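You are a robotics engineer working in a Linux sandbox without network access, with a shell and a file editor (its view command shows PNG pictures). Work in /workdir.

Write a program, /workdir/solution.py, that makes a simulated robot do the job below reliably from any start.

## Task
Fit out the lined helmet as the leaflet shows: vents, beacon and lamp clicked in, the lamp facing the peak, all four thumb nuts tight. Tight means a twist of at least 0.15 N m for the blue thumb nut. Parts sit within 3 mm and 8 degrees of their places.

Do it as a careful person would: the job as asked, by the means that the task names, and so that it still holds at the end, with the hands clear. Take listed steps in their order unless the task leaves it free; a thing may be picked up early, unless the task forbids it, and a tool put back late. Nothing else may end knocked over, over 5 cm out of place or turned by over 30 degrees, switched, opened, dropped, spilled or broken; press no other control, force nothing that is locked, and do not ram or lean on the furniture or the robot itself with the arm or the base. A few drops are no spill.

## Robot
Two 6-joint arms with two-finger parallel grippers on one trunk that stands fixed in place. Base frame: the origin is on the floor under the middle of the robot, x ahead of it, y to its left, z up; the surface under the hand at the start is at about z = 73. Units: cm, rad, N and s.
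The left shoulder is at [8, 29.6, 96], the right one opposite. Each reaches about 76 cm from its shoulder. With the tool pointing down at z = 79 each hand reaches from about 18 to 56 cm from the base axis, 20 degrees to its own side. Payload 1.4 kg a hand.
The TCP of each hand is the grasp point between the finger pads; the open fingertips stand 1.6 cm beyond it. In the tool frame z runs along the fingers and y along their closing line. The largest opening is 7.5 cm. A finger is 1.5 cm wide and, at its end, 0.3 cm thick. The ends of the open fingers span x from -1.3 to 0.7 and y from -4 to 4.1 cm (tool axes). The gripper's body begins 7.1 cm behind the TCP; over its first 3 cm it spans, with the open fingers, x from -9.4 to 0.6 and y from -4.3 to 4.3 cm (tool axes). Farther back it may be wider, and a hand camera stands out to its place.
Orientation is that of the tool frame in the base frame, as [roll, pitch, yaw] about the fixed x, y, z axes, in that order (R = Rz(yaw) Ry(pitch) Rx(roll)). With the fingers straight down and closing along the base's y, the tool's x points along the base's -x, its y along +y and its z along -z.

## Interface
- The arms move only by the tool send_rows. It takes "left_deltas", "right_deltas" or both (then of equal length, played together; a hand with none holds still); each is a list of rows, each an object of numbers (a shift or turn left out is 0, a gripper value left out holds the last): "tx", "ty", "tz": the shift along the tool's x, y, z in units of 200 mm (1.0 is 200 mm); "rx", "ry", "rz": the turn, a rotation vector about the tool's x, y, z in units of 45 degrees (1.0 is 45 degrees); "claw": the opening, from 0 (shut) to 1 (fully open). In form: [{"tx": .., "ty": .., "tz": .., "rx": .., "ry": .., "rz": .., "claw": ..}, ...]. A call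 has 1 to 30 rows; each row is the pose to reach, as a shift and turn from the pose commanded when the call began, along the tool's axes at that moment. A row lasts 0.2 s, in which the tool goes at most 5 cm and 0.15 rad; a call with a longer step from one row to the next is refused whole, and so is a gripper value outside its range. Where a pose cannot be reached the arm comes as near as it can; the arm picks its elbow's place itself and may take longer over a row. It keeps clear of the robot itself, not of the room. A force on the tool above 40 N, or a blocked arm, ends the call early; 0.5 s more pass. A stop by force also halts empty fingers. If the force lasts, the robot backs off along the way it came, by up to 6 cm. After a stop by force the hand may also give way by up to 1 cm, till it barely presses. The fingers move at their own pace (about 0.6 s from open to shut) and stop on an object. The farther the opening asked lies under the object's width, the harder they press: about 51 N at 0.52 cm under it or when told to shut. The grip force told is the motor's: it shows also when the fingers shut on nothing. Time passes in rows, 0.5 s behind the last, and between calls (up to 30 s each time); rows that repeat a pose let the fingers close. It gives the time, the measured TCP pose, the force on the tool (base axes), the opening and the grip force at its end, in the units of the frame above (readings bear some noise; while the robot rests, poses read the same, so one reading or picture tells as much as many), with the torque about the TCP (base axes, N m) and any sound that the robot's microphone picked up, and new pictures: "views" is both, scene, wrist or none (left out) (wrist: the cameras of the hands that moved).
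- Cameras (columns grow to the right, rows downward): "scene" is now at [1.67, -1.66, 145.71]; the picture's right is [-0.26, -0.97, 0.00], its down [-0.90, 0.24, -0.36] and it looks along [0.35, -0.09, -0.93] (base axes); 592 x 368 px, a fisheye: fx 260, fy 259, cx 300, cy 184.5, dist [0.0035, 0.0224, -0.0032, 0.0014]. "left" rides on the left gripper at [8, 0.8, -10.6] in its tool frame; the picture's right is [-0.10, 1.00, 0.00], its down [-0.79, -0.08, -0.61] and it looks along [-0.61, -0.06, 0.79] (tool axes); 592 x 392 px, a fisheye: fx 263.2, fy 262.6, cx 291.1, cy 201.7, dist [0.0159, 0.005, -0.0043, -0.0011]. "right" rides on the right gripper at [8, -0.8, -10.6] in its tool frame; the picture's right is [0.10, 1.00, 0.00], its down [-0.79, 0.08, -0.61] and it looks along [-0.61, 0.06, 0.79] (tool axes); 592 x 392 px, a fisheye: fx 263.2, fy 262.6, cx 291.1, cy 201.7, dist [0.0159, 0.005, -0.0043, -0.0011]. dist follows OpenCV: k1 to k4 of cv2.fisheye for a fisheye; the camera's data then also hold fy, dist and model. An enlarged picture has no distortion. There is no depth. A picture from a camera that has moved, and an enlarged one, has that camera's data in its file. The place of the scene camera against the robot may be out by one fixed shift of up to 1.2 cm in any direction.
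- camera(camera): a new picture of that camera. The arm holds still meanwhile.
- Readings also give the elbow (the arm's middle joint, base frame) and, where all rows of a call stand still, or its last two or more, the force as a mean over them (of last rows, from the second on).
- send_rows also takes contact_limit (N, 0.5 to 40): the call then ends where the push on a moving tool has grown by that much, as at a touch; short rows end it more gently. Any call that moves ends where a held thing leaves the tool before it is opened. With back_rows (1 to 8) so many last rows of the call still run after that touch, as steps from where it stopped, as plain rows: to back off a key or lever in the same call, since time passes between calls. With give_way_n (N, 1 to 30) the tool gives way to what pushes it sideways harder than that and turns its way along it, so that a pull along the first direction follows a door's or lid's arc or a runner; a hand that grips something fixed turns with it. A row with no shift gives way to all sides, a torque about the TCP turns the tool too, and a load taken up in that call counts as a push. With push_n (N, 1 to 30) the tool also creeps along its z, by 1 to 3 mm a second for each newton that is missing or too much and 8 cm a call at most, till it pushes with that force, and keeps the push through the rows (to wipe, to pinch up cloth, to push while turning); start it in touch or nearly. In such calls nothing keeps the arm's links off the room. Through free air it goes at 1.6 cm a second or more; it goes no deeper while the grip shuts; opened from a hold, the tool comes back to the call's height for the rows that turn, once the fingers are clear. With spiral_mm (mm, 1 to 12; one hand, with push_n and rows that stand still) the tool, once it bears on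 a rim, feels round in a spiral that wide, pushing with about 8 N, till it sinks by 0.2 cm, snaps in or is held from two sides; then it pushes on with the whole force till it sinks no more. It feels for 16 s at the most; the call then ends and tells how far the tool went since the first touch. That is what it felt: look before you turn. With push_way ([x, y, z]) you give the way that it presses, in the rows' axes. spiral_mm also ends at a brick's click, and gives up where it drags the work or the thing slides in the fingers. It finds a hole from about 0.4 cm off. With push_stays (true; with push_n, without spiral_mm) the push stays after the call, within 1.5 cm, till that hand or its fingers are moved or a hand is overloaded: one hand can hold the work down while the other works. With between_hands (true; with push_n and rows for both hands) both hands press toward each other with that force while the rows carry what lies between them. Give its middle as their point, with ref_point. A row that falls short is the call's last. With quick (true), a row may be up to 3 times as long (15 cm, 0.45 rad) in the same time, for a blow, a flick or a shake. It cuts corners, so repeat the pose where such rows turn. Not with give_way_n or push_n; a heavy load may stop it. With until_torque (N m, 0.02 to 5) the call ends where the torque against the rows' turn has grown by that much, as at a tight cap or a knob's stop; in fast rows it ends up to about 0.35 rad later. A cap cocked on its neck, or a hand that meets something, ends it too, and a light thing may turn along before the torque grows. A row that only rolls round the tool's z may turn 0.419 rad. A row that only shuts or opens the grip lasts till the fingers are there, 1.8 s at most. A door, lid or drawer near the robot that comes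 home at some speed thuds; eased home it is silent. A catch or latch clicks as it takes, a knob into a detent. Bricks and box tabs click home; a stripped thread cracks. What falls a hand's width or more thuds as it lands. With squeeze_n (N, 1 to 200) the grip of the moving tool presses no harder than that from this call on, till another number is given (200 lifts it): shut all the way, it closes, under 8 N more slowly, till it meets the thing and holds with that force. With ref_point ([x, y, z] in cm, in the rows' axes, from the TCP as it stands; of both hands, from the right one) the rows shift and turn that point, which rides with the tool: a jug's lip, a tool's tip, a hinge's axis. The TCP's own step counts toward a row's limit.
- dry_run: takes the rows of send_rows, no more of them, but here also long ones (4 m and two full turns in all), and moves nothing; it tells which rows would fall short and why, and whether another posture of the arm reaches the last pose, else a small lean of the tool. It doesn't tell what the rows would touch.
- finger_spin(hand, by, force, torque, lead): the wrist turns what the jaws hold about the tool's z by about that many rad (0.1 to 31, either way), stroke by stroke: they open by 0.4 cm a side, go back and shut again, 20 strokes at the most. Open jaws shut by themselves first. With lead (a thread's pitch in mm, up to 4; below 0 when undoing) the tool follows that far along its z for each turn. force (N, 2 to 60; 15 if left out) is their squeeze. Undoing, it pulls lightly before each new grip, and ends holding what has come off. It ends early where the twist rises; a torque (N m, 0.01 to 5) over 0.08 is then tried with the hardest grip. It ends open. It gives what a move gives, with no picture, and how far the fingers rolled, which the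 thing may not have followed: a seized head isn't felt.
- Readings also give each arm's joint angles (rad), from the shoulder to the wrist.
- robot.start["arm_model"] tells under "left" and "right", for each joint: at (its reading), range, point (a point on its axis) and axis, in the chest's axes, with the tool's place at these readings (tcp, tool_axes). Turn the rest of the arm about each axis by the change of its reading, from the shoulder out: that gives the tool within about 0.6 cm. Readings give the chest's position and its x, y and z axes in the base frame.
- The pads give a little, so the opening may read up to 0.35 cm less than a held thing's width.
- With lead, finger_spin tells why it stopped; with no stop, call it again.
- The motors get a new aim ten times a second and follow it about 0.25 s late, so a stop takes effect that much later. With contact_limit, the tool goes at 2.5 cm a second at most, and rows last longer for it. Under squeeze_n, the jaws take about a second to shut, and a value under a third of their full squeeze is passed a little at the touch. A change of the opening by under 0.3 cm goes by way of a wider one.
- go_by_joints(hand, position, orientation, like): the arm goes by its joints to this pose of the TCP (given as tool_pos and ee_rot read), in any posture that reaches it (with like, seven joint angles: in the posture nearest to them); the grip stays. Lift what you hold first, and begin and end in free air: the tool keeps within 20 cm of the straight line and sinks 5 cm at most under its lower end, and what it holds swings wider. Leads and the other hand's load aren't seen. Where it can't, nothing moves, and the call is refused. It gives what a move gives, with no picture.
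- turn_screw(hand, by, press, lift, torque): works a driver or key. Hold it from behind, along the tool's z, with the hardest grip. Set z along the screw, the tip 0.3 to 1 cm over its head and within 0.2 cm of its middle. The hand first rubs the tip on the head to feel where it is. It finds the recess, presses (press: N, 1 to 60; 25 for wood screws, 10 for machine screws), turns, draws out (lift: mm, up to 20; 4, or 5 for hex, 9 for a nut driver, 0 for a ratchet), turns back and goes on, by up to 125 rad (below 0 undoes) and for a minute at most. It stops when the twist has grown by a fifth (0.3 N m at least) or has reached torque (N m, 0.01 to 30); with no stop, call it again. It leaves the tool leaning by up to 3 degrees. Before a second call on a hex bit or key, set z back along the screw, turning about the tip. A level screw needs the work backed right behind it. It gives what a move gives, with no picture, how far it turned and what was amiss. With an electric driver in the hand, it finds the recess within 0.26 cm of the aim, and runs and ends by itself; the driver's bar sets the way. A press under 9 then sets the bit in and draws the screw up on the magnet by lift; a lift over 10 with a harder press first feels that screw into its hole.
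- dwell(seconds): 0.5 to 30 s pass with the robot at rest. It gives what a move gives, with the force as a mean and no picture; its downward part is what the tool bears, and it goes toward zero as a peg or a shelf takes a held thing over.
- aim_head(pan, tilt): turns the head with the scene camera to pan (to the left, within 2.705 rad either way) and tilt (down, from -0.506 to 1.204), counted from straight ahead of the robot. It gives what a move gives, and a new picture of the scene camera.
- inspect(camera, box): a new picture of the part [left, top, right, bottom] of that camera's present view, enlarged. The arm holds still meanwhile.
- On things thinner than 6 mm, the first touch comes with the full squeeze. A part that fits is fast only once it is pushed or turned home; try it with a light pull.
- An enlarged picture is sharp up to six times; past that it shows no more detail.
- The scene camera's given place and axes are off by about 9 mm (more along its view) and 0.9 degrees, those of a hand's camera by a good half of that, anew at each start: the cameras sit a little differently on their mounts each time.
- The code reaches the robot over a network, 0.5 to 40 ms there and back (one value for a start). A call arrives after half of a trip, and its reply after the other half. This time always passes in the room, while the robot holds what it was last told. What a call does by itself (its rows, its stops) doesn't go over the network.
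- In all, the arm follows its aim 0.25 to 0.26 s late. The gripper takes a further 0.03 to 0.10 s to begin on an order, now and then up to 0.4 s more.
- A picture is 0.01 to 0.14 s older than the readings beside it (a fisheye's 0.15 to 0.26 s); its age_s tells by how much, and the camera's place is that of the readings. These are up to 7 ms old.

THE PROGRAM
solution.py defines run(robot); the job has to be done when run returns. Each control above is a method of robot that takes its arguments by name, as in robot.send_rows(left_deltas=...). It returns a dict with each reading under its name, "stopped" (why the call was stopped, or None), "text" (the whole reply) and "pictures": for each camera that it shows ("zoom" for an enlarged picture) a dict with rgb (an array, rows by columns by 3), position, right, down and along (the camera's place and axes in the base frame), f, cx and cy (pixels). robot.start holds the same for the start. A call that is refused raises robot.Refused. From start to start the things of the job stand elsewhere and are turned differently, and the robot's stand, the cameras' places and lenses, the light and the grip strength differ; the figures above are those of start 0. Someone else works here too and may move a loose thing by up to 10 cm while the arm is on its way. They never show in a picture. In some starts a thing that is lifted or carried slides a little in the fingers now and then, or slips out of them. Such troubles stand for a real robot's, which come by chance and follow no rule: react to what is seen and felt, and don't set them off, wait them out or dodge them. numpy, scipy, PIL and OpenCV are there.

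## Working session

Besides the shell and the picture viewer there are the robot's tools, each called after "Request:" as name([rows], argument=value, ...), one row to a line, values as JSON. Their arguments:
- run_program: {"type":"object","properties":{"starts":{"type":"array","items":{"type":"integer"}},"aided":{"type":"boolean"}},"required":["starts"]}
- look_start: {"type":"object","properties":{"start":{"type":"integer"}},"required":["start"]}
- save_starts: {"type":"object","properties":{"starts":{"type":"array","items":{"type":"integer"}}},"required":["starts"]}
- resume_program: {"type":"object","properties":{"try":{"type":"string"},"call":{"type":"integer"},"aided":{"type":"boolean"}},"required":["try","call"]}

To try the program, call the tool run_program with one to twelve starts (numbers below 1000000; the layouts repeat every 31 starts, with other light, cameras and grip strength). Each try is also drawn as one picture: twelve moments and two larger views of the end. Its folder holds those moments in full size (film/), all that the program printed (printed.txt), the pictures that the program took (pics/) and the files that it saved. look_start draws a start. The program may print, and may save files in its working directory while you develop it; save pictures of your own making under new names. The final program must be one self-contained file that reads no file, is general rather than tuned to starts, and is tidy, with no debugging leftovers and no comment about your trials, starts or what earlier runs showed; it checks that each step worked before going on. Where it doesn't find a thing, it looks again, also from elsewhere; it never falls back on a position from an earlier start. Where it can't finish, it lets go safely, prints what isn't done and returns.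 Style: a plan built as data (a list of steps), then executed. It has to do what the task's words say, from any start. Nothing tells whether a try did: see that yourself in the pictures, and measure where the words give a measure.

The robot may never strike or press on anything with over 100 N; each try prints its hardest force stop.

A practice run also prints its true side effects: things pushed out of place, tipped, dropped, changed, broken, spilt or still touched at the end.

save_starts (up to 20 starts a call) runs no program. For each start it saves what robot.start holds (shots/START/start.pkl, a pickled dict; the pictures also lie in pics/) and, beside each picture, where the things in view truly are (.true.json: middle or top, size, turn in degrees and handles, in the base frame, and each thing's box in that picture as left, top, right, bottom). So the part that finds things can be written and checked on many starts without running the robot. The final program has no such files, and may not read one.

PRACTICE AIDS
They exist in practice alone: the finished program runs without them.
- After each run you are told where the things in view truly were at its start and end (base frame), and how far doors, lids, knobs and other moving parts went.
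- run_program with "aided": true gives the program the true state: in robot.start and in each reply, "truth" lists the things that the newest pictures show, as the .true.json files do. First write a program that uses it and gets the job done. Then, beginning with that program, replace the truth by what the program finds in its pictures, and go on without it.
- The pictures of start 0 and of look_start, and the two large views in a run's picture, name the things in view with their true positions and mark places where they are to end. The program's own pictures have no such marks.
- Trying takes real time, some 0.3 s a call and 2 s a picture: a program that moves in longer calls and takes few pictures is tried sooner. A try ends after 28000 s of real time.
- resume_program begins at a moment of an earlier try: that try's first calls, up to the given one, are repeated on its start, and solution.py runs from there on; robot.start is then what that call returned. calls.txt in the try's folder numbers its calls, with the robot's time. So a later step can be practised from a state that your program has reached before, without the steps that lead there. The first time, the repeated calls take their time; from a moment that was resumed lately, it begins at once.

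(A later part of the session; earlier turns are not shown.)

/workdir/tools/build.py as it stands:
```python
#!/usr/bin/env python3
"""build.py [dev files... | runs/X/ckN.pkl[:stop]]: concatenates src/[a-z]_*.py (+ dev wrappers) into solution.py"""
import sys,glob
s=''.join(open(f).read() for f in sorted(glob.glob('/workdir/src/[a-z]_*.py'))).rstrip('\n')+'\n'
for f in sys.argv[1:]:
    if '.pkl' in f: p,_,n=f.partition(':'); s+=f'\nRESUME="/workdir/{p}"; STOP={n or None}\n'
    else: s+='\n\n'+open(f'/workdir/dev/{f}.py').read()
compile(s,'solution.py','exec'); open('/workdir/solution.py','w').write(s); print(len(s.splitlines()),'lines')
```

```bash
cd /workdir && cat src/e_arm.py && cat dev/dbg.py
```

```text
# ---------------------------------------------------------------------------- the arms

UPPER_ARM, FOREARM, CRANK, WRIST_LINK = 26.4, 25.226, 0.2405, 7.4
WRIST_TO_TOOL = np.array([4.4, 0, 16.64])
LIMITS = np.array([(-2.583, 3.019), (-1.536, 2.059), (CRANK + 0.12, 3.054), (-1.536, 1.536), (0.035, 3.107),
                   (-2.059, 2.059)])
PARKED = np.array([0, -0.55, 1.75, 1.3, np.pi / 2, 0])
FRICTION_LAG = np.array([3, 6, 5, 4, 4, 3]) * 1e-3
STIFFNESS = np.array([80, 80, 80, 10, 10, 10])
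WIDE_OPEN = 7.5
PAD = np.array([0, 0, 1.05])
MOUNTS = {"left": pose((7.95, 0.78, -10.64), rot((-0.4967, -0.5478, 1.6012))),
          "right": pose((7.95, -0.78, -10.64), rot((-0.5333, -0.4842, 1.4148)))}
SHELF = box((-20, 16.3), (-46, 46), (77.5, 85.8))
TRUNK = [SHELF, lathe(None, (6, 80), (9, 155)),
         *(lathe(None, (6.3, 80), (6.3, 100), at=(6, y, 0)) for y in (30, -30))]

# Sections of a finger: z, least x, greatest x, thickness.
FINGER = [(1.6, -0.45, 0.55, 0.33), (0.8, -1.15, 0.63, 0.5), (0, -1.85, 0.7, 0.7), (-1, -2.9, 0.7, 1),
          (-2.2, -4.5, 0.7, 1.5), (-3.4, -6.1, 0.7, 2.05), (-4.7, -9.2, 0.7, 2.6)]
FINGER_POINTS = np.array([(x, y, z) for z, low, high, thickness in FINGER
                          for x in np.linspace(low, high, 3) for y in (0, thickness)])
FINGER_SOLIDS = [Solid(None, FINGER_POINTS[part] * (1, side, 1) + (0.05, 0, 0.05))
                 for side in (1, -1) for part in (slice(24), slice(18, None))]
PALM = box((-9.4, 0.7), (-4.6, 4.6), (-10, -4.7))
# Balls round the rest of the hand: x, y, z, radius.
HAND_BALLS = np.array([(8.7, 0, -11.9, 2.2), (5, 0, -12.2, 1.3), (2, 0, -12.2, 1.3), (-7.5, 0, -10, 2.2),
                       (-4.4, 0, -10.5, 3.5), (-4.4, 0, -13.5, 3.4),
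                       *product((-9, -4.5, 0.1), (-3.8, 0, 3.8), [-7.7], [0.75])])


def fingers(tool, opening):
    spread = [solid.moved(pose(Y * np.sign(solid.points[:, 1].sum()) * opening / 2)) for solid in FINGER_SOLIDS]
    return moved([*spread, PALM], tool)


def hand_balls(opening):
    """Middles, in the tool's axes, and radii of the balls that stand for the hand."""
    finger = FINGER_POINTS + np.multiply.outer(opening, Y / 2)[..., None, :]
    body = np.broadcast_to(HAND_BALLS[:, :3], finger.shape[:-2] + (len(HAND_BALLS), 3))
    return (np.concatenate([finger, finger * (1, -1, 1), body], -2),
            np.r_[np.zeros(2 * len(FINGER_POINTS)), HAND_BALLS[:, 3]])


def link_slopes(q):
    """The angles of upper arm, forearm and wrist link from the upright."""
    return q[..., 1], q[..., 1] + q[..., 2] - CRANK, q[..., 1:4].sum(-1)


class Arm:
    """One arm: where it truly is for given joint readings, and how it is moved."""

    def __init__(self, robot, name):
        self.robot, self.name, self.side = robot, name, 1 if name == "right" else -1
        self.shoulder = np.array([6, -30 * self.side, 96])
        self.lens = robot.start["pictures"][name]
        self.stand, self.mount = np.eye(4), MOUNTS[name]
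        self.offsets, self.sag = np.zeros(6), np.zeros(4)
        self.load = self.taken_at = self.calibration = None
        self.heard = ""
        self.note(robot.start)
        self.aim, self.is_anchored = self.joints, False

    def note(self, reply):
        self.joints = np.delete(np.array(reply[self.name + "_joint angles"], float), 2)
        self.opening, self.is_gripping = reply[self.name + "_width"], reply[self.name + "_finger_force"] > 4
        self.wrench = np.r_[reply[self.name + "_ft_force"], reply[self.name + "_torque"]]
        self.heard += reply["text"].partition("heard")[2]
        return reply

    def holding(self, load):
        """This arm with another load, for planning."""
        other = copy.copy(self)
        other.load = load
        return other

    def hand(self, tool, opening):
        """The fingers and their load as solids that hide things."""
        return fingers(tool, opening) + ([self.load.hull.moved(tool)] if self.load else [])

    # Kinematics. The ideal arm is the one that the robot's readings and rows speak of.

    def ideal(self, q):
        """The tool's pose in the base frame, and points along the arm."""
        swing, slopes = rot(self.side * q[..., :1] * Z), link_slopes(q)
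        out = swing[..., 0]
        points = [self.shoulder + 2 * out]
        for length, slope in zip((UPPER_ARM, FOREARM, WRIST_LINK), slopes):
            points.append(points[-1] + length * (np.sin(slope)[..., None] * out + np.cos(slope)[..., None] * Z))
        _, elbow, bend, wrist = points
        link = swing @ rot(slopes[2][..., None] * Y)
        turn = link @ rot(self.side * (q[..., 4:5] - np.pi / 2) * X) @ rot(self.side * q[..., 5:] * Z)
        along = [elbow + (bend - elbow) * share for share in (0, 0.25, 0.5, 0.75, 1)] + [wrist, wrist - 6.5 * link[..., 0]]
        return pose(wrist + turn @ WRIST_TO_TOOL, turn), np.stack(along, -2)

    def flex(self, q):
        """By how much the true joint angles differ from the readings."""
        upper, fore, link = map(np.sin, link_slopes(q))
        loads = np.stack([upper + 0.6 * fore + 0.3 * link, fore + 0.4 * link, link, np.cos(q[..., 4])], -1)
        return self.offsets + (loads * self.sag) @ np.eye(6)[1:5]

    def tool_at(self, q):
        return self.stand @ self.ideal(q + self.flex(q))[0]

    @property
    def tool(self):
        return self.tool_at(self.joints)

    @property
    def camera(self):
        return self.tool @ self.mount

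    def solve(self, tool):
        """The joint readings that bring the tool to a pose, and how far they keep from their limits and full stretch."""
        tool = inv(self.stand) @ tool
        x, y, z = np.moveaxis(carry(tool, -WRIST_TO_TOOL) - self.shoulder, -1, 0)
        swing = np.arctan2(y, x)
        turn = rot(-swing[..., None] * Z) @ tool[..., :3, :3]
        slope = np.arctan2(turn[..., 0, 2], turn[..., 2, 2]) % (2 * np.pi)
        out, up = np.hypot(x, y) - 2 - WRIST_LINK * np.sin(slope), z - WRIST_LINK * np.cos(slope)
        stretch = (out ** 2 + up ** 2 - UPPER_ARM ** 2 - FOREARM ** 2) / (2 * UPPER_ARM * FOREARM)
        bend = np.arccos(np.clip(stretch, -1, 1))
        lean = np.arctan2(out, up) - np.arctan2(FOREARM * np.sin(bend), UPPER_ARM + FOREARM * np.cos(bend))
        q = np.stack([self.side * swing, lean, bend + CRANK, slope - lean - bend - CRANK,
                      np.pi / 2 - self.side * np.arcsin(np.clip(turn[..., 1, 2], -1, 1)),
                      self.side * np.arctan2(turn[..., 1, 0], turn[..., 1, 1])], -1)
        q = q - self.flex(q - self.flex(q))
        slack = np.minimum(q - LIMITS[:, 0], LIMITS[:, 1] - q).min(-1)
        return q, np.minimum(slack, (UPPER_ARM + FOREARM - 0.1 - np.hypot(out, up)) / 12)

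    def room(self, q, opening, obstacles, enough=4.0, caution=1):
        """How far the fingers and their load keep from obstacles; for the rest it is divided by caution."""
        tool, links = self.ideal(q + self.flex(q))
        points, radii = hand_balls(opening)
        if self.load:
            held = carry(self.load.frame, self.load.kind.samples)
            points, radii = np.r_[points, held], np.r_[radii, np.zeros(len(held))]
        points = carry(self.stand, np.concatenate([carry(tool, points), links], -2))
        radii = np.r_[radii, [4.8] * links.shape[-2]]
        return (clearances(obstacles, points, radii, enough * caution) / np.where(radii > 0, caution, 1)).min(-1)

    def body(self, q):
        """The forearm and the hand as one obstacle."""
        tool, links = self.ideal(q)
        points = carry(self.stand, np.r_[links, carry(tool, np.r_[HAND_BALLS[:, :3], [(0, 0, 0)]])])
        return Solid(None, np.concatenate([points + corner for corner in product((-3.5, 3.5), repeat=3)]))

    def motions(self, q):
        """How fast each joint shifts (in metres) and turns the place between the pads."""
        pads = self.tool_at(q + 1e-4 * np.eye(7, 6, -1)) @ pose(PAD)
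        return np.array([step_between(pads[0], pad) for pad in pads[1:]]) * np.repeat([1e2, 1e4], 3)

    def strides(self, start, end):
        """The length of a move of the joints, in rows at a brisk pace."""
        tools = self.ideal(np.linspace(start, end, 7))[0]
        turns = rotvec(tools[1:, :3, :3] @ np.swapaxes(tools[:-1, :3, :3], 1, 2))
        return 6 * max(norm(np.diff(tools[:, :3, 3], axis=0), axis=1).max() / 3.5, norm(turns, axis=1).max() / 0.12,
                       np.abs(end - start).max() / 0.8)

    def route(self, goal, opening, obstacles):
        """Joint angles to pass on a free way to a goal. The way leaves more room away from its ends."""
        ends = np.array([self.joints, goal])
        places, tight = self.tool_at(ends)[:, :3, 3], self.room(ends, opening, obstacles)

        def free_part(start, end):
            way = np.linspace(start, end, int(3 * self.strides(start, end)) + 3)
            gone = norm(self.tool_at(way)[:, None, :3, 3] - places, axis=2)
            wanted = np.minimum((np.minimum(0.7 * tight, tight - 0.1) + 0.12 * gone).min(1), 3)
            blocked = np.flatnonzero(self.room(way, opening, obstacles) < wanted)
            return way[blocked[0] * 2 // 3] if len(blocked) else end

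        if free_part(self.joints, goal) is goal:
            return [goal]
        random, trees = np.random.default_rng(0), [[[end]] for end in ends]
        for count in range(250):
            between = ends[count % 2] + (ends[1 - count % 2] - ends[count % 2]) * random.uniform(0, 0.6)
            target = between + (PARKED - between) * random.uniform(0, 0.5) + random.normal(0, 0.1 + count / 600, 6)
            target = np.clip(target, LIMITS[:, 0] + 0.15, LIMITS[:, 1] - 0.15)
            for tree in trees:
                branch = min(tree, key=lambda way: norm(way[-1] - target))
                tree.append(branch + [free_part(branch[-1], target)])
            if trees[0][-1][-1] is trees[1][-1][-1]:
                rest, way = trees[0][-1][1:] + trees[1][-1][-2::-1], [self.joints]
                while rest:
                    far = next(k for k in reversed(range(len(rest))) if not k or free_part(way[-1], rest[k]) is rest[k])
                    way, rest = way + [rest[far]], rest[far + 1:]
                return way[1:]
        raise Trouble(f"no free way for the {self.name} arm")

    # Moves.

    def send(self, path, opening=None, **options):
        """Plays joint angles as rows, with more rows between them where they are far apart."""
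        path = [q for start, end in zip([self.aim, *path], path)
                for q in np.linspace(start, end, int(self.strides(start, end) / 1.22) + 2)[1:]]
        for first in range(0, len(path), 30):
            part = np.array(path[first:first + 30])
            rows = []
            for step in inv(self.ideal(self.aim)[0]) @ self.ideal(part)[0]:
                numbers = np.r_[step[:3, 3] / 20, rotvec(step[:3, :3]) / (45 * DEG)].tolist()
                rows.append(dict(zip(("tx", "ty", "tz", "rx", "ry", "rz"), numbers)))
                if opening is not None:
                    rows[-1]["claw"] = float(np.clip(opening / WIDE_OPEN, 0, 1))
            reply = self.note(self.robot.send_rows(**{self.name + "_deltas": rows}, **options))
            if reply["stopped"] or "out of reach" in reply["text"]:
                self.aim, self.is_anchored = self.joints, False
                raise Trouble(f"the {self.name} arm was stopped: {reply['stopped'] or 'out of reach'}")
            self.aim = part[-1]

    def anchor(self):
        """Makes the robot's commanded pose a known one. For free air only."""
        tool = self.ideal(self.joints)[0]
        self.aim, self.is_anchored = self.joints, True
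        self.note(self.robot.go_by_joints(hand=self.name, position=tool[:3, 3].tolist(),
                                          orientation=Rotation.from_matrix(tool[:3, :3]).as_euler("xyz").tolist()))

    def travel(self, goal, obstacles, opening=None):
        """Goes to joint angles round the obstacles, with a soft start and a soft end."""
        if not self.is_anchored:
            self.anchor()
        way = np.array([self.aim, *self.route(goal, max(self.opening, opening or 0), obstacles)])
        marks = np.cumsum([0] + [self.strides(start, end) + 1e-6 for start, end in zip(way, way[1:])])
        count = int(marks[-1]) + 4
        pace = np.minimum(np.minimum(np.arange(1, count + 1) / 3, np.arange(count, 0, -1) / 4), 1)
        gone = np.cumsum(pace) / pace.sum() * marks[-1]
        self.send(np.stack([np.interp(gone, marks, angles) for angles in way.T], 1), opening)

    def go(self, tool, obstacles, opening=None):
        """Travels to a pose of the tool and comes to rest there."""
        goal, slack = self.solve(tool)
        if slack < 0.015:
            raise Trouble(f"out of the {self.name} arm's reach")
        self.travel(goal, obstacles, opening)
        self.rest()

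    def follow(self, tools, opening=None, press=0):
        """Leads the tool through poses, pressing down with some force.

        Each joint is aimed ahead by what it gives under that force and by what its friction holds it back.
        """
        path, slack = self.solve(np.array(tools))
        if slack.min() < 0.015:
            raise Trouble(f"out of the {self.name} arm's reach")
        aims, place, lag = [], self.joints, np.zeros(6)
        press -= self.load.kind.weight if self.load else 0
        for q in path:
            moving = np.abs(q - place) > 0.0008
            lag = np.where(moving, np.sign(q - place) * FRICTION_LAG, lag)
            place = np.where(moving, q, place)
            give = -press * self.motions(q)[:, 2] / STIFFNESS
            aims.append(np.clip(q + lag + give, *(LIMITS + (0.005, -0.005)).T))
        self.send([*np.linspace(self.aim, aims[0], int(press / 3) + 2)[1:-1], *aims, aims[-1]], opening)

    def glide(self, goal, pace=0.6, opening=None, press=0):
        """Goes straight to a pose of the tool."""
        step = step_between(self.tool, goal)
        count = int(max(norm(step[:3]), 10 * norm(step[3:])) / pace) + 1
        self.follow(nudged(self.tool, np.outer(np.arange(1, count + 1) / count, step)), opening, press)

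    def back_off(self, way):
        """Goes as far along a way as the arm reaches."""
        tools = shifted(self.tool, np.outer(np.arange(1, 9) / 8, way))
        tools = tools[np.minimum.accumulate(self.solve(tools)[1]) > 0.02]
        if len(tools):
            self.follow(tools)
            self.rest()

    def inch(self, point, shift, joints):
        """Shifts a point of the hand a little with a few joints; friction holds the others just where they are."""
        steps = np.zeros(6)
        steps[joints] = np.linalg.lstsq(self.levers(point)[joints, :len(shift)].T, shift, rcond=0.1)[0]
        moving = np.abs(steps) > 0.0015
        lead = np.clip(np.sign(steps) * (self.aim - self.joints), FRICTION_LAG, 3 * FRICTION_LAG)
        aim = np.where(moving, self.joints + steps + np.sign(steps) * lead, self.aim)
        self.send([*np.linspace(self.aim, aim, 3 + int(np.abs(steps).max() / 0.01))[1:], aim])

    def levers(self, point):
        """How fast each joint moves a point of the hand."""
        tools = self.tool_at(self.joints + 1e-4 * np.eye(6))
        return (carry(tools @ inv(self.tool), point) - point) / 1e-4

    def is_held_back(self):
        return (np.abs(self.aim - self.joints) > 4 * FRICTION_LAG)[:3].any()

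    def twist(self):
        """The torque about the upright with which the held thing resists a clockwise turn."""
        return self.wrench[5]

    def rest(self):
        """Waits till the arm stands still."""
        for _ in range(5):
            before = self.joints
            self.note(self.robot.dwell(seconds=0.5))
            if np.abs(self.joints - before).max() < 0.004:
                break

    def grip(self, opening, squeeze=200):
        self.send([self.aim], opening, squeeze_n=squeeze)

    def look(self, points, least=50):
        """An enlarged picture from the hand's camera of the region that holds some points."""
        return zoom(self.robot, self.name, Picture(self.lens, self.camera), points, least)


def zoom(robot, camera, whole, points, least):
    pixels = np.clip(whole.project(np.array(points)), 0, whole.size)
    half = np.clip(np.ptp(pixels, axis=0).max() / 2 + 8, least, 150)
    middle = np.clip((pixels.min(0) + pixels.max(0)) / 2, half, whole.size - half)
    reply = robot.inspect(camera=camera, box=[int(edge) for edge in (*middle - half, *middle + half)])
    return Picture(reply["pictures"]["zoom"], whole.frame)


import time, pickle, traceback, sys
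cv2.setNumThreads(1)
np.set_printoptions(suppress=True,precision=2,linewidth=200,legacy='1.25')
_LOG=open('log.txt','w'); _N=[0,0,0.]; _T0=time.process_time()
def log(*a): print(f'[{_N[1]} t{_N[2]:.0f} c{time.process_time()-_T0:.0f}]',*a,file=_LOG,flush=True)
_CALLS=[]; _ARMS=[]
class Spy:
    def __init__(s,r): s._r=r; s.start=r.start; s.Refused=r.Refused; s.last=r.start; s.truth=r.start.get('truth')
    def __getattr__(s,n):
        def f(**kw):
            x=getattr(s._r,n)(**kw); _N[1]+=1; _N[2]=x.get('t',_N[2]); s.last=x
            _CALLS.append((_N[1],n,{k:v for k,v in x.items() if k not in ('pictures','text','truth')},[a.aim for a in _ARMS],[a.load and a.load.kind.name for a in _ARMS]))
            if x.get('truth'): s.truth=x['truth']
            if x.get('stopped'): log('STOP',x['stopped'])
            extra=[l for l in x['text'].split('\n') if any(w in l.lower() for w in ('sound','click','thud','leant','crack','heard','reach','slid','slip'))]
            if extra: log('TEXT',extra)
            return x
        return f
def overlay(p,shape,T,name,blockers=(),size=400):
    P,n,a,b,_f=outline(moved(shape,T),p,blockers)
    if len(P)<3: im=cv2.resize(p.rgb,(size,size))
    else:
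        u=p.project(P); c=(u.min(0)+u.max(0))/2; k=size/(np.ptp(u,axis=0).max()*1.3+30)
        im=cv2.warpAffine(p.rgb,np.c_[np.eye(2)*k,size/2-k*c],(size,size),flags=cv2.INTER_CUBIC)
        for x in (u-c)*k+size/2: cv2.circle(im,tuple(int(v) for v in (x*8).round()),7,(0,255,0),-1,cv2.LINE_AA,3)
    cv2.putText(im,f'{_N[0]} {name}',(4,14),0,.5,(255,0,255),1); cv2.imwrite(f'o{_N[0]:03d}.jpg',im[:,:,::-1]); _N[0]+=1; return f'o{_N[0]-1}'
def wrap(name):
    def deco(g):
        if '.' in name: c,m=name.split('.'); c=globals()[c]; f=getattr(c,m); setattr(c,m,lambda *a,**k:g(f,*a,**k))
        else: f=globals()[name]; globals()[name]=lambda *a,**k:g(f,*a,**k)
    return deco
def desc(kind,T): return f"{kind.name} {carry(T,kind.middle)} tilt {angle(T[:3,2],Z)/DEG:.0f} yaw {np.arctan2(T[1,0],T[0,0])/DEG:.0f}"
def dd(s): return np.r_[s[:3],s[3:]/DEG]
@wrap('locate')
def _(f,kind,picture,point,search,blockers):
    r=f(kind,picture,point,search,blockers); log('locate',desc(kind,r.frame),f'sup {r.support:.2f} n{r.edges}',overlay(picture,kind.shape,r.frame,f'{kind.name} {r.support:.2f}',blockers)); return r
@wrap('is_gone')
def _(f,thing,picture,blockers,least=.75):
    r=f(thing,picture,blockers,least)
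    if in_sight(picture,thing,blockers): log(' still',thing.kind.name,thing.middle,least,round(Patch(picture, thing.kind, thing.middle, 0.5, blockers).match(thing.frame[:3, :3])[0],2),'GONE' if r else '')
    return r
@wrap('plan_shove')
def _(f,bench,thing,shifts,hands):
    r=f(bench,thing,shifts,hands); log('SHOVE?',desc(thing.kind,thing.frame),[(a.name[0],bool(l)) for a,l in hands],*[np.r_[s[:2],c] for c,s in shifts[:2]],*([r.arm.name,r.way*r.length,'z',r.tool[:3,2]] if r.cost<99 else []),f'cost {r.cost:.1f}'); return r
_SH=[0]
@wrap('shove')
def _(f,bench,thing,push,leeway):
    _SH[0]=(bench,thing)
    try: f(bench,thing,push,leeway)
    finally: _SH[0]=0
@wrap('Arm.glide')
def _(f,arm,goal,*a,**k):
    f(arm,goal,*a,**k)
    if _SH[0]:
        bench,thing=_SH[0]; log(' SHOVING',dd(step_between(goal,arm.tool)),'F',arm.wrench[:3],f's{_N[1]}')
        if SHOVE_PICS: n=_N[1]; cv2.imwrite(f's{n}.jpg',np.hstack([cv2.resize(c.look(ball(thing.middle,7)).rgb,(400,400)) for c in (arm,bench)])[...,::-1])
SHOVE_PICS=False
@wrap('search')
def _(f,bench,kinds=KIT):
    log('SEARCH',[k.name for k in kinds if bench.missing(k)]); return f(bench,kinds)
@wrap('vantage')
def _(f,bench,arm,thing,tool,opening):
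    r=f(bench,arm,thing,tool,opening)
    if r is tool or norm(r-tool)>1e-6: log(' vantage','NONE' if r is tool else dd(step_between(tool,r)))
    return r
@wrap('fetch')
def _(f,bench,*a):
    save((bench,_STEP[0])); return f(bench,*a)
_STEP=[0]
@wrap('seek_helmet')
def _(f,picture,guess,spread,blockers=()):
    r=f(picture,guess,spread,blockers); log('seek_helmet',dd(step_between(guess@pose(CROWN),r.frame@pose(CROWN))),f'sup {r.support:.2f} n{r.edges}',overlay(picture,HELMET,r.frame,f'helmet {r.support:.2f}',blockers)); return r
@wrap('Calibration.learn')
def _(f,c,seen,true):
    f(c,seen,true); r=c.misfit(c.errors)[39:].reshape(-1,3)*.1
    if len(seen): log('learn',c.arm.name,np.mean(true,0),'err',np.mean(seen,0)-np.mean(true,0),'after',r[-len(seen):].mean(0),'rms',r.std().round(3))
@wrap('plan_chain')
def _(f,bench,thing,*a,**k):
    r=f(bench,thing,*a,**k)
    if np.isinf(r.cost): log('PLAN none',desc(thing.kind,thing.frame)); return r
    T=thing.frame@r.grasp; U=r.target@r.grasp; pit=lambda T:np.arctan2(-T[2,0],-T[2,2])/DEG
    log('PLAN',desc(thing.kind,thing.frame),r.arm.name,f'w{r.width} cost {r.cost:.1f} pitch {pit(T):.0f}->{pit(U):.0f}','seat' if r.is_last else 'REST',desc(thing.kind,r.target)); return r
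@wrap('refit')
def _(f,thing,picture,spread,blockers,axes=np.eye(3),start=None):
    r=f(thing,picture,spread,blockers,axes,start); m=pose(thing.kind.middle); log(' refit',dd(np.kron(np.eye(2),axes.T)@step_between(thing.frame@m,r.frame@m)),f'sup {r.support:.2f} n{r.edges}',overlay(picture,thing.kind.shape,r.frame,f'refit {r.support:.2f}',blockers)); return r
@wrap('refind_helmet')
def _(f,picture,guess,fitted,spread,blockers=()):
    r=f(picture,guess,fitted,spread,blockers)
    log(' helmet',dd(step_between(guess@pose(CROWN),r.frame@pose(CROWN))),f'sup {r.support:.2f} n{r.edges}',overlay(picture,HELMET+[s for t in fitted for s in t.shape],r.frame,f'helmet {r.support:.2f}',blockers))
    return r
@wrap('offset')
def _(f,b,a,t):
    r=f(b,a,t); log(' offset',r,'F',a.wrench[:3]); return r
@wrap('Arm.inch')
def _(f,arm,point,shift,joints):
    p=carry(inv(arm.tool),point); r=f(arm,point,shift,joints); log(' inch',np.array(shift),'got',carry(arm.tool,p)-point); return r
@wrap('Arm.grip')
def _(f,arm,*a,**k):
    r=f(arm,*a,**k)
    if not _TW: log(' grip',np.round(a,1),k,arm.opening)
_TW=[]
@wrap('Arm.twist')
def _(f,arm):
    r=f(arm)
    if _TW[-1][0]!=_N[1]: _TW.append((_N[1],r,arm.side,arm.joints,arm.aim,arm.wrench,arm.opening))
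    return r
@wrap('measure')
def _(f,b,a,thing,spread):
    r=f(b,a,thing,spread); log('measure',thing.kind.name,r[0][:3,3],f'tilt {angle(r[0][:3,2],Z)/DEG:.0f}','tw',' '.join(f'{100*t[1]:.0f}' for t in _TW[measure.k:])); measure.k=len(_TW); return r
measure.k=0
@wrap('plan_hold')
def _(f,*a):
    log('REPRESS'); return f(*a)
@wrap('plan_stroke')
def _(f,*a):
    arm,S=f(*a); log('STROKE',arm.name,(len(S)-1)*7.5,'pitch',round(np.arctan2(-S[0,2,0],-S[0,2,2])/DEG)); return arm,S
@wrap('tighten')
def _(f,*a):
    save((a[0],_STEP[0])); _TW.append((0,0)); measure.k=1
    try: f(*a)
    finally: log('END tw',' '.join(f'{100*t[1]:.0f}' for t in _TW[measure.k:])); pickle.dump(_TW[1:],open(f'tw{_N[1]}.pkl','wb')); _TW.clear()
@wrap('carry_out')
def _(f,bench,step,**k):
    n=[i for i,s in enumerate(PLAN) if s is step]; log('STEP',step.title)
    if n and n[0]>2: save((bench,n[0])); _STEP[0]=n[0]
    if step.skill.__name__=='calibrate': step.skill=calibrate
    if step.skill is fit_part and step.details[0] is NUT: step.details=(*step.details[:3],tighten)
    return f(bench,step,**k)
_print=print
def print(*a,**k):
    if not k: log('PRINT',*a)
    if not k and sys.exc_info()[0] not in (None,Trouble): log('CRASH',traceback.format_exc())
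    if k or 'NOT DONE' in a: _print(*a,**k)
RESUME=STOP=None
@wrap('run')
def _(f,robot):
    global Bench,PLAN
    robot=Spy(robot)
    try:
        b,n=restore(RESUME,robot) if RESUME else (Bench(robot),0); skip=[]; _ARMS[:]=b.arms
        for k,step in list(enumerate(PLAN))[n:STOP]:
            if k not in skip and not carry_out(b,step,attempts=4):
                print('NOT DONE',step.title); skip+={9:[10,11,15],12:[13,14]}.get(k,[])+[16]
                if k<3: break
                carry_out(b,Step("clear the hands",make_safe,()))
        carry_out(b,Step("clear the hands",make_safe,()))
    except BaseException: log('CRASH',traceback.format_exc()); raise
    log('FIN'); pickle.dump(_CALLS,open('calls.pkl','wb'))
_KINDS={k.name:k for k in (VENT,BEACON,NUT,LAMP,RAIL,PEAK)}
def save(obj,name=None):
    class P(pickle.Pickler):
        def persistent_id(s,o):
            if isinstance(o,Kind): return o.name
            if isinstance(o,Spy): return 'robot'
            if isinstance(o,type) and globals().get(o.__name__) is o and o.__module__==Kind.__module__: return 'class '+o.__name__
    with open(name or f'ck{_N[1]}.pkl','wb') as f: P(f).dump((obj,_N))
def restore(path,robot):
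    class U(pickle.Unpickler):
        def persistent_load(s,n): return robot if n=='robot' else globals()[n[6:]] if n.startswith('class ') else _KINDS[n]
    obj,n=U(open(path,'rb')).load(); _N[:]=n; return obj
```

```bash
cd /workdir && export OMP_NUM_THREADS=1 && ls /tmp/feat.py /tmp/show.py && cat /tmp/feat.py /tmp/show.py
```

```text
/tmp/feat.py
/tmp/show.py
exec(open('/workdir/tools/vis.py').read())
out={}
for n,s in enumerate(samples()):
    if n%2!=int(sys.argv[1]) or s['point'][2]<0: continue
    r=locate(s['kind'],s['pictures'][-1],s['point'],s['search'],s['blockers']+moved(TRUNK[:1],s['stand'])); out[s['id']]=(r.frame,r.support,r.edges)
pickle.dump(out,open(f'/tmp/feat{sys.argv[1]}.pkl','wb'))
exec(open('/workdir/tools/vis.py').read())
D={**pickle.load(open('/tmp/feat0.pkl','rb')),**pickle.load(open('/tmp/feat1.pkl','rb'))}; A=[]; P={};N={}
for s in samples():
    if s['id'] not in D: continue
    F,sup,n=D[s['id']]; k=s['kind']; z=carry(F,k.middle)[2]
    im=lambda:crop(s['pictures'][-1],k.shape,F,f"{s['id']} {sup:.2f} t{angle(F[:3,2],Z)/DEG:.0f} {s['t']['tilt'] if s['t'] else 'N'} z{z:.0f}",s['blockers'])
    if z<-1: continue
    (P if s['t'] else N).setdefault((k.name,len(s['pictures'])),[]).append(sup)
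    if s['t'] and (wrong(s,F)>6 or sup<.55) or not s['t'] and .33<sup<.8: A.append(im())
for k in P: print(k,np.sort(P[k])[:4],np.sort(N.get(k,[]))[-4:])
mont('/tmp/m.png',A[:24],8,label=False)
```

```bash
cd /workdir && export OMP_NUM_THREADS=1 && python3 /tmp/show.py 2>&1 | tail -14; (python3 /tmp/feat.py 0 & python3 /tmp/feat.py 1; wait) 2>&1 | tail; echo AFTER; python3 /tmp/show.py 2>&1 | tail -14; python3 tools/build.py dbg; tail -3 solution.py
```

```text
('vent', 1) [0.77 0.88 0.88 0.89] [0.98]
('beacon', 1) [0.73 0.85 0.86 0.87] [0.89]
('thumb nut', 1) [0.47 0.79 0.8  0.83] []
('lamp', 1) [0.83 0.83 0.83 0.84] [0.97]
('peak', 1) [0.82 0.84 0.84 0.84] [0.23 0.24 0.24 0.85]
('rail', 1) [0.87 0.88 0.88 0.89] [0.27 0.28 0.28 0.34]
('vent', 2) [0.75 0.78 0.93 0.95] []
('beacon', 2) [0.82 0.83 0.83 0.84] []
('thumb nut', 2) [0.69 0.7  0.74 0.76] [0.]
('lamp', 2) [0.76 0.81 0.86 0.87] [0.96]
('peak', 2) [0.05 0.18 0.75 0.8 ] []
('rail', 2) [0.81 0.83 0.84 0.85] []
AFTER
('vent', 1) [0.88 0.89 0.9  0.93] [0.98]
('beacon', 1) [0.73 0.85 0.86 0.87] [0.89]
('thumb nut', 1) [0.47 0.79 0.8  0.83] []
('lamp', 1) [0.83 0.83 0.83 0.84] [0.97]
('peak', 1) [0.82 0.84 0.84 0.84] [0.23 0.24 0.24 0.85]
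('rail', 1) [0.87 0.88 0.88 0.89] [0.27 0.28 0.28 0.34]
('vent', 2) [0.75 0.94 0.94 0.95] []
('beacon', 2) [0.82 0.83 0.83 0.84] []
('thumb nut', 2) [0.69 0.7  0.74 0.76] [0.]
('lamp', 2) [0.76 0.81 0.86 0.87] [0.96]
('peak', 2) [0.05 0.18 0.75 0.8 ] []
('rail', 2) [0.81 0.83 0.84 0.85] []
2319 lines
    class U(pickle.Unpickler):
        def persistent_load(s,n): return robot if n=='robot' else globals()[n[6:]] if n.startswith('class ') else _KINDS[n]
    obj,n=U(open(path,'rb')).load(); _N[:]=n; return obj
```

```bash
cd /workdir && cat src/f_bench.py
```

```text
# ---------------------------------------------------------------------------- finding things

def seek(picture, image, points, weights, guess, spread):
    """The pose near a guess at which weighted points gather the most of an image."""
    random, best = np.random.default_rng(0), np.zeros((1, 6))
    for stage in range(9):
        count, width = (4000, 1) if stage < 3 else (2000, 0.9 * 0.68 ** stage)
        around = best[random.integers(len(best), size=count)] * (stage >= 3)
        steps = np.r_[best, around + random.normal(size=(count, 6)) * spread * width]
        pixels = picture.project(carry(nudged(guess, steps), points)).astype(np.float32)
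        scores = cv2.remap(image.astype(np.float32), pixels, None, cv2.INTER_LINEAR) @ weights
        best = steps[np.argsort(-scores)[:120 - 13 * stage]]
    return nudged(guess, best[0]), scores.max() / weights[weights > 0].sum()


def seek_sheet(picture, image, corners, guess, spread):
    """Finds a rectangle that stands out in an image."""
    points, shares = [], np.linspace(0.1, 0.9, 6)[:, None]
    for start, end, onward in zip(corners, np.roll(corners, -1, 0), np.roll(corners, -2, 0)):
        points += [start + (end - start) * shares + unit(onward - end) * inset for inset in (0.6, -0.6, 3, -3)]
    return seek(picture, image, np.concatenate(points), np.tile(np.repeat([1, -1], 6), 8), guess, spread)


def fit_helmet(picture, guess, fitted, spread, blockers=(), **options):
    """Fits the helmet with those of its parts that have no play. The spread holds for its crown."""
    parts = [solid.moved(thing.frame) for thing in fitted if thing.kind.is_round for solid in thing.kind.vivid]
    shape = moved(HELMET + parts, pose(-CROWN))
    blockers = [*blockers, *(thing.hull.moved(guess) for thing in fitted if not thing.kind.is_round)]
    fit = fit_edges(shape, guess @ pose(CROWN), picture, spread, blockers=blockers, **options)
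    return Fit(fit.frame @ pose(-CROWN), fit.support, fit.edges)


def refind_helmet(picture, guess, fitted, spread, blockers=()):
    """Fits the helmet, from ever farther starts as long as the picture bears the fit out poorly."""
    best, random = fit_helmet(picture, guess, fitted, spread, blockers), np.random.default_rng(2)
    for count in range(40):
        if best.support > 0.72 - 0.15 * (count > 6) or best.edges < 25:
            break
        step = random.normal(0, (0.3, 0.3, 0, 0, 0, 0.03)) * min(0.7 + count / 10, 2)
        other = fit_helmet(picture, nudged(guess, step), fitted, np.multiply(spread, (3, 3, 1, 1, 1, 4)), blockers)
        best = other if other.support > best.support + 0.08 else best
    return best


def levelled(helmet):
    """The helmet's pose, set flat on the board."""
    return pose(carry(helmet, CROWN) * (1, 1, 0), rot(rotvec(helmet[:3, :3]) * Z))


def seek_helmet(picture, guess, spread, blockers=()):
    """Finds the bare helmet by the bright rings of its sockets."""
    grey = picture.rgb.min(2).astype(np.float32)
    ridges = np.clip(cv2.GaussianBlur(grey, (0, 0), 1.5) - cv2.GaussianBlur(grey, (0, 0), 4), -20, 30)
    points = np.concatenate([circle(12) * ring + (x, y, 0) for x, y, ring in SOCKETS])
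    crown, _ = seek(picture, cv2.GaussianBlur(ridges, (0, 0), 1), points, np.ones(len(points)),
                    guess @ pose(CROWN), spread)
    return fit_helmet(picture, crown @ pose(-CROWN), [], [2] * 3 + [0.1] * 3, blockers, reaches=(0.2, 0.15, 0.1, 0.05))


def camera_pose(data):
    left, _, right = np.linalg.svd(np.array([data["right"], data["down"], data["along"]], float).T)
    return pose(data["position"], left @ right)


def floor_under(points):
    """The height of the table, the board or a holder under points; beside the table it is far down."""
    return np.max([np.where(((points > low) & (points < high))[..., :2].all(-1), high[2], -99)
                   for low, high in (solid.bounds for solid in SURFACES)], 0)


def over_floors(eye, ray, height):
    """The points of a ray that are at some height over the bench or over the helmet's crown."""
    points = []
    for low, high in (solid.bounds for solid in FLOORS):
        point = eye + ray * (high[2] + height - eye[2]) / min(ray[2], -0.05)
        if ((point > low) & (point < high))[:2].all() and floor_under(point + 0.6 * circle(4)).min() <= high[2]:
            points.append(point)
    return [point for point in points if point[2] < eye[2]]


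def grounded(kind, frame, eye):
    """The pose of a part on the bench, slid along the line of sight till it touches."""
    way = unit(eye - frame[:3, 3])
    for _ in range(3):
        gap = clearances(SURFACES, carry(frame, kind.points), 0).min()
        frame = shifted(frame, -way * gap * (gap < 3))
    return frame


def likely_turns(patch, turns, count):
    """Those turns of a part whose outlines match best, no two of them alike, with their scores."""
    chosen = []
    for score, turn in sorted(((patch.match(turn)[0], turn) for turn in turns), key=lambda entry: -entry[0]):
        if len(chosen) < count and all(patch.kind.difference(turn, other) > 25 * DEG for _, other in chosen):
            chosen.append((score, turn))
    return chosen


def locate(kind, picture, point, search, blockers):
    """Finds how a loose part lies near a point."""
    patch, blockers = Patch(picture, kind, point, search, blockers), [*blockers, *SURFACES[1:]]
    guesses = [(*guess, 0.012) for guess in [(0.9, kind.rests[0]), *likely_turns(patch, kind.resting[1:], 8)]]
    guesses += [(*guess, 0.15) for turns in kind.leaning for guess in likely_turns(patch, turns, 1)]
    enough, results = max(guess[0] for guess in guesses[1:]) - 0.12, []

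    def weigh(middle, turn, play):
        fit = fit_edges(moved(kind.shape, pose(-kind.middle)), pose(middle, turn), picture,
                        (2, 2, 0.4, play, play, 0.3), blockers=blockers,
                        reaches=(0.12 * kind.radius + 0.1, 0.25, 0.15, 0.1, 0.05))
        frame = fit.frame @ pose(-kind.middle)
        score = patch.match(frame[:3, :3])[0]
        unsteady = ramp(norm(rotvec(kind.topple(frame[:3, :3]))), 2 * DEG, 8 * DEG)
        is_propped = np.ptp(floor_under(middle + kind.radius * circle(8)).clip(0)) > 0
        merit = (fit.support + 0.15 * np.log(1 + fit.support * fit.edges) + 2 * score + 0.1 * (frame[2, 2] > 0.9)
                 + likeness(moved(kind.shape, frame), picture, blockers) - unsteady * (0.08 if is_propped else 0.2))
        support = fit.support * ramp(fit.edges, 0, 10 * kind.radius) * ramp(score, 0.4, 0.7)
        results.append((merit, Fit(frame, support, fit.edges)))
        return max(results, key=lambda result: result[0])[1]

    for _, turn, play in (guess for guess in guesses if guess[0] > enough):
        turn, _, ray = patch.climb(turn, [Z])
        height = carry(kind.lying(turn, np.zeros(3)), kind.middle)[2]
        middles = [middle for middle in over_floors(picture.eye, ray, height) if abs(middle[2] - point[2]) < 5]
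        for middle in middles or [picture.eye + patch.range * ray]:
            best = weigh(middle, turn, play)
    return weigh(carry(best.frame, kind.middle), best.frame[:3, :3], 0.15)


def spots(picture, kind, blockers):
    """Points where a picture shows enough of a part's colour, the largest first."""
    shade = tone(cv2.GaussianBlur(picture.rgb, (0, 0), 1.2), kind.colour)
    level = 0.5
    if kind.colour == "white":
        pixels = picture.project(np.array(list(product(np.linspace(*BOARD_X, 8), np.linspace(*BOARD_Y, 20), [BOARD_TOP]))))
        columns, rows = pixels[picture.shows(pixels)].astype(int).T
        level = np.percentile(shade[rows, columns] if len(rows) > 20 else shade, 60) + 0.6
    mask = cv2.morphologyEx((shade > level).astype(np.uint8), cv2.MORPH_CLOSE, np.ones((5, 5), np.uint8))
    thickness, found = cv2.distanceTransform(np.pad(mask, 1), cv2.DIST_L2, 5)[1:-1, 1:-1].copy(), []
    for _ in range(150):
        _, thickest, _, pixel = cv2.minMaxLoc(thickness)
        if thickest < 2:
            break
        ray = picture.rays(np.array(pixel))
        free, blot = first_hits(blockers, picture.eye, ray[None])[1][0], 1.5 * thickest + 3
        for point in over_floors(picture.eye, ray, 1.2):
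            scale = picture.scale(point)
            blot = max(blot, min(kind.radius, 3) * scale)
            in_view = free > norm(point - picture.eye) + (1 if point[2] < SOCKET_HEIGHT else -2)
            if in_view and min(0.16 * kind.radius, 1) < thickest / scale < 1.3 * kind.radius:
                found.append(point)
        cv2.circle(thickness, pixel, int(blot), 0, -1)
    return found


class Bench:
    """What is known of the workplace: where the robot stands, what lies about and what is fitted."""

    def __init__(self, robot):
        self.robot = robot
        self.arms = [Arm(robot, "left"), Arm(robot, "right")]
        self.helmet, self.leaflet = np.eye(4), None
        self.loose, self.fitted = [], []
        self.overview = self.stand = None

    def lying_about(self, kind):
        return [thing for thing in self.loose if thing.kind is kind]

    def fitted_at(self, seat):
        return next((thing for thing in self.fitted if norm((thing.frame - seat.frame)[:3, 3]) < 0.7), None)

    @contextmanager
    def without(self, thing):
        """Leaves a fitted part out of account for a while."""
        self.fitted.remove(thing)
        try:
            yield
        finally:
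            self.fitted.append(thing)

    def tall_things(self, but=None):
        shape = HELMET + [solid for thing in self.fitted if thing is not but for solid in thing.shape]
        return moved([solid for solid in shape if not solid.is_mark], self.helmet) + [self.leaflet]

    def screens(self, arm=None, tool=None, opening=WIDE_OPEN):
        """What may hide things from the scene camera, or from a hand's camera now or with the tool at a pose."""
        if arm is None:
            return [*self.tall_things(), SHELF.moved(self.stand)]
        hand = arm.hand(arm.tool, arm.opening) if tool is None else arm.hand(tool, opening)
        return [*self.tall_things(), SHELF.moved(shifted(arm.stand, (0.5, 0, 0.3))), *hand]

    def others(self, thing):
        return [other.hull for other in self.loose if other is not thing]

    def obstacles(self, arm, but=None, parked=False):
        others = [other.body(PARKED if parked else other.joints) for other in self.arms if other.name != arm.name]
        loose = [solid for thing in self.loose if thing is not but for solid in thing.shape]
        return SURFACES + PEGS + WALLS + moved(TRUNK, arm.stand) + self.tall_things(but) + others + loose

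    def park(self, but=None):
        for arm in self.arms:
            if arm is not but and np.abs(arm.joints - PARKED).max() > 0.05:
                arm.travel(PARKED, self.obstacles(arm) if self.leaflet else [])

    def look(self, points, least=45):
        """An enlarged picture from the scene camera."""
        return zoom(self.robot, "scene", self.overview, points, least)

    def find_helmet(self):
        """Finds the board, the helmet on it and the leaflet, and so sets up the bench frame."""
        corners = np.array([(x, y, BOARD_TOP) for x, y in zip(np.repeat(BOARD_X, 2), (*BOARD_Y, *BOARD_Y[::-1]))])
        for pan, tilt in ((0, 1.05), (0.15, 0.95), (-0.15, 1.15), (0.4, 0.9), (-0.4, 0.9)):
            data = self.robot.aim_head(pan=pan, tilt=tilt)["pictures"]["scene"]
            self.robot.dwell(seconds=0.5)
            data = self.robot.camera(camera="scene")["pictures"]["scene"]
            view = self.overview = Picture(data, camera_pose(data))
            board, _ = seek_sheet(view, tone(view.rgb, "green"), corners, pose((47, 0, 73)), (8, 8, 0.5, 0, 0, 0.1))
            fit = seek_helmet(self.look(carry(board, CROWN + 11 * circle(8))), board, (0.6, 0.6, 0.6, 0.01, 0.01, 0.02))
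            if fit.support > 0.6:
                break
        else:
            raise Trouble("the helmet is not to be seen")
        view.frame = inv(fit.frame) @ view.frame
        self.stand = pose(CROWN) @ inv(pose(carry(fit.frame, CROWN), levelled(fit.frame)[:3, :3]))
        for arm in self.arms:
            arm.stand = self.stand
        white = tone(view.rgb, "white")
        white = ramp(white, *np.percentile(white, (50, 97)))
        self.leaflet = LEAFLET.moved(seek_sheet(view, white, LEAFLET_FACE, pose((32, -26, 0)), (5, 6, 0, 0, 0, 0.2))[0])

    def track_helmet(self):
        """Finds the helmet anew, for it has some play between its pegs, and notes which parts are still on it."""
        picture = self.look(CROWN + 11 * circle(8))
        fit = refind_helmet(picture, self.helmet, self.fitted, (0.3, 0.3, 0.02, 0.001, 0.001, 0.03))
        if fit.support < 0.3:
            raise Trouble("the helmet is not seen in its place")
        self.helmet = levelled(fit.frame)
        self.fitted = [thing for thing in self.fitted if thing.kind.colour == "white"
                       or not is_gone(Thing(thing.kind, fit.frame @ thing.frame), picture, self.tall_things(thing), 0.5)]

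    def missing(self, kind):
        held = [arm.load for arm in self.arms if arm.load]
        return KIT[kind] - sum(thing.kind is kind for thing in self.loose + self.fitted + held)

    def survey(self, regions, arm=None):
        """Brings the list of loose parts up to date, by the scene camera or by a hand's."""
        look, blockers = (arm or self).look, self.screens(arm)
        pictures = [look(region) for region in regions]
        self.loose = [thing for thing in self.loose if not any(is_gone(thing, view, blockers) for view in pictures)]
        placed = [Thing(thing.kind, self.helmet @ thing.frame) for thing in self.fitted]
        for kind in filter(self.missing, KIT):
            found = []
            for point in (point for picture in pictures for point in spots(picture, kind, blockers)):
                sure = [thing for support, thing in found if support > 0.7]
                known = [thing for thing in self.loose + placed + sure if thing.kind.colour == kind.colour]
                if len(sure) < self.missing(kind) and not any(thing.touches(point) for thing in known):
                    close = look(ball(point, 1.6 * kind.radius))
                    fit = locate(kind, close, point, 0.7 * kind.radius, blockers)
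                    frame = grounded(kind, fit.frame, close.eye)
                    found.append((fit.support, Thing(kind, frame, arm is None and fit.support > 0.7)))
            for support, thing in sorted(found, key=lambda entry: -entry[0]):
                others = [other for other in self.loose + placed if other.kind is kind]
                is_new = all(norm(other.middle - thing.middle) > kind.radius for other in others)
                if support > 0.45 and is_new and floor_under(thing.middle) >= 0 and self.missing(kind):
                    self.loose.append(thing)


def in_sight(picture, thing, blockers):
    rim = thing.middle + min(0.7 * thing.kind.radius, 1.3) * circle(6)
    return visible(picture, np.r_[rim, rim + Z], blockers).all()


def is_gone(thing, picture, blockers, least=0.75):
    """Whether a picture shows the place of a part without it."""
    return (in_sight(picture, thing, blockers)
            and Patch(picture, thing.kind, thing.middle, 0.5, blockers).match(thing.frame[:3, :3])[0] < least)


def look_round(bench):
    """Takes in the bench from the head."""
    bench.park()
    if bench.leaflet is None:
        bench.find_helmet()
    else:
        bench.track_helmet()
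    bench.survey([list(product((-22, 30), (y - 24, y + 24), [0])) for y in (-38, -2, 34)])


def visible(picture, points, blockers):
    ways = points - picture.eye
    return picture.shows(picture.project(points), 15) & (first_hits(blockers, picture.eye, unit(ways))[1] > norm(ways, axis=1))


def search(bench, kinds=KIT):
    """Looks for missing parts from the head, then with the hands where the head cannot see, then everywhere."""
    look_round(bench)
    points = np.array(list(product(np.arange(TABLE_X[0] + 1, 34, 2), np.arange(-55, 56, 2), [0.5])))
    points = points[clearances([HELMET[0], bench.leaflet], points + Z, 0) > 0.7]
    hidden = ~visible(bench.overview, points, bench.screens())
    for unseen in (points[hidden], points[::5]):
        for _ in range(6):
            if not any(map(bench.missing, kinds)):
                return
            if not len(unseen):
                break
            target = max(unseen, key=lambda point: (norm(unseen - point, axis=1) < 10).sum())
            near, views = norm(unseen - target, axis=1) < 18, []
            for arm in bench.arms:
                for q in viewpoints(arm, target, bench.obstacles(arm, parked=True), (22, 42), 3)[0][:150]:
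                    tool = arm.tool_at(q)
                    seen = near & visible(Picture(arm.lens, tool @ arm.mount), unseen, bench.screens(arm, tool))
                    views.append((seen.sum(), arm, q, seen))
            count, arm, q, seen = max(views, key=lambda view: view[0], default=(0, None, None, None))
            if count:
                bench.park(but=arm)
                arm.go(arm.tool_at(q), bench.obstacles(arm), WIDE_OPEN)
                bench.survey([(unseen[seen, None] + 3 * circle(4)).reshape(-1, 3)], arm)
            unseen = unseen[~(seen if count else near)]


def viewpoints(arm, target, obstacles, distances, room, count=3000):
    """Joint angles, chosen at random, at which the hand's camera looks at a point past the fingertips."""
    random = np.random.default_rng(1)
    turns = (about(Z, random.uniform(0, 360, count)) @ about(Y, random.uniform(125, 215, count))
             @ about(X, random.uniform(-45, 45, count)))
    sight = arm.mount[:3, :3] @ unit(np.array([0, -0.33, 1]))
    ahead = arm.mount[:3, 3] + np.outer(random.uniform(*distances, count), sight)
    tools = pose(target - np.einsum("nij,nj->ni", turns, ahead), turns)
    q, slack = arm.solve(tools)
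    steep = -(turns @ sight)[:, 2]
    q, steep = q[slack > 0.15], steep[slack > 0.15]
    free = arm.room(q, WIDE_OPEN, obstacles, room + 1) > room
    return q[free], steep[free]
```

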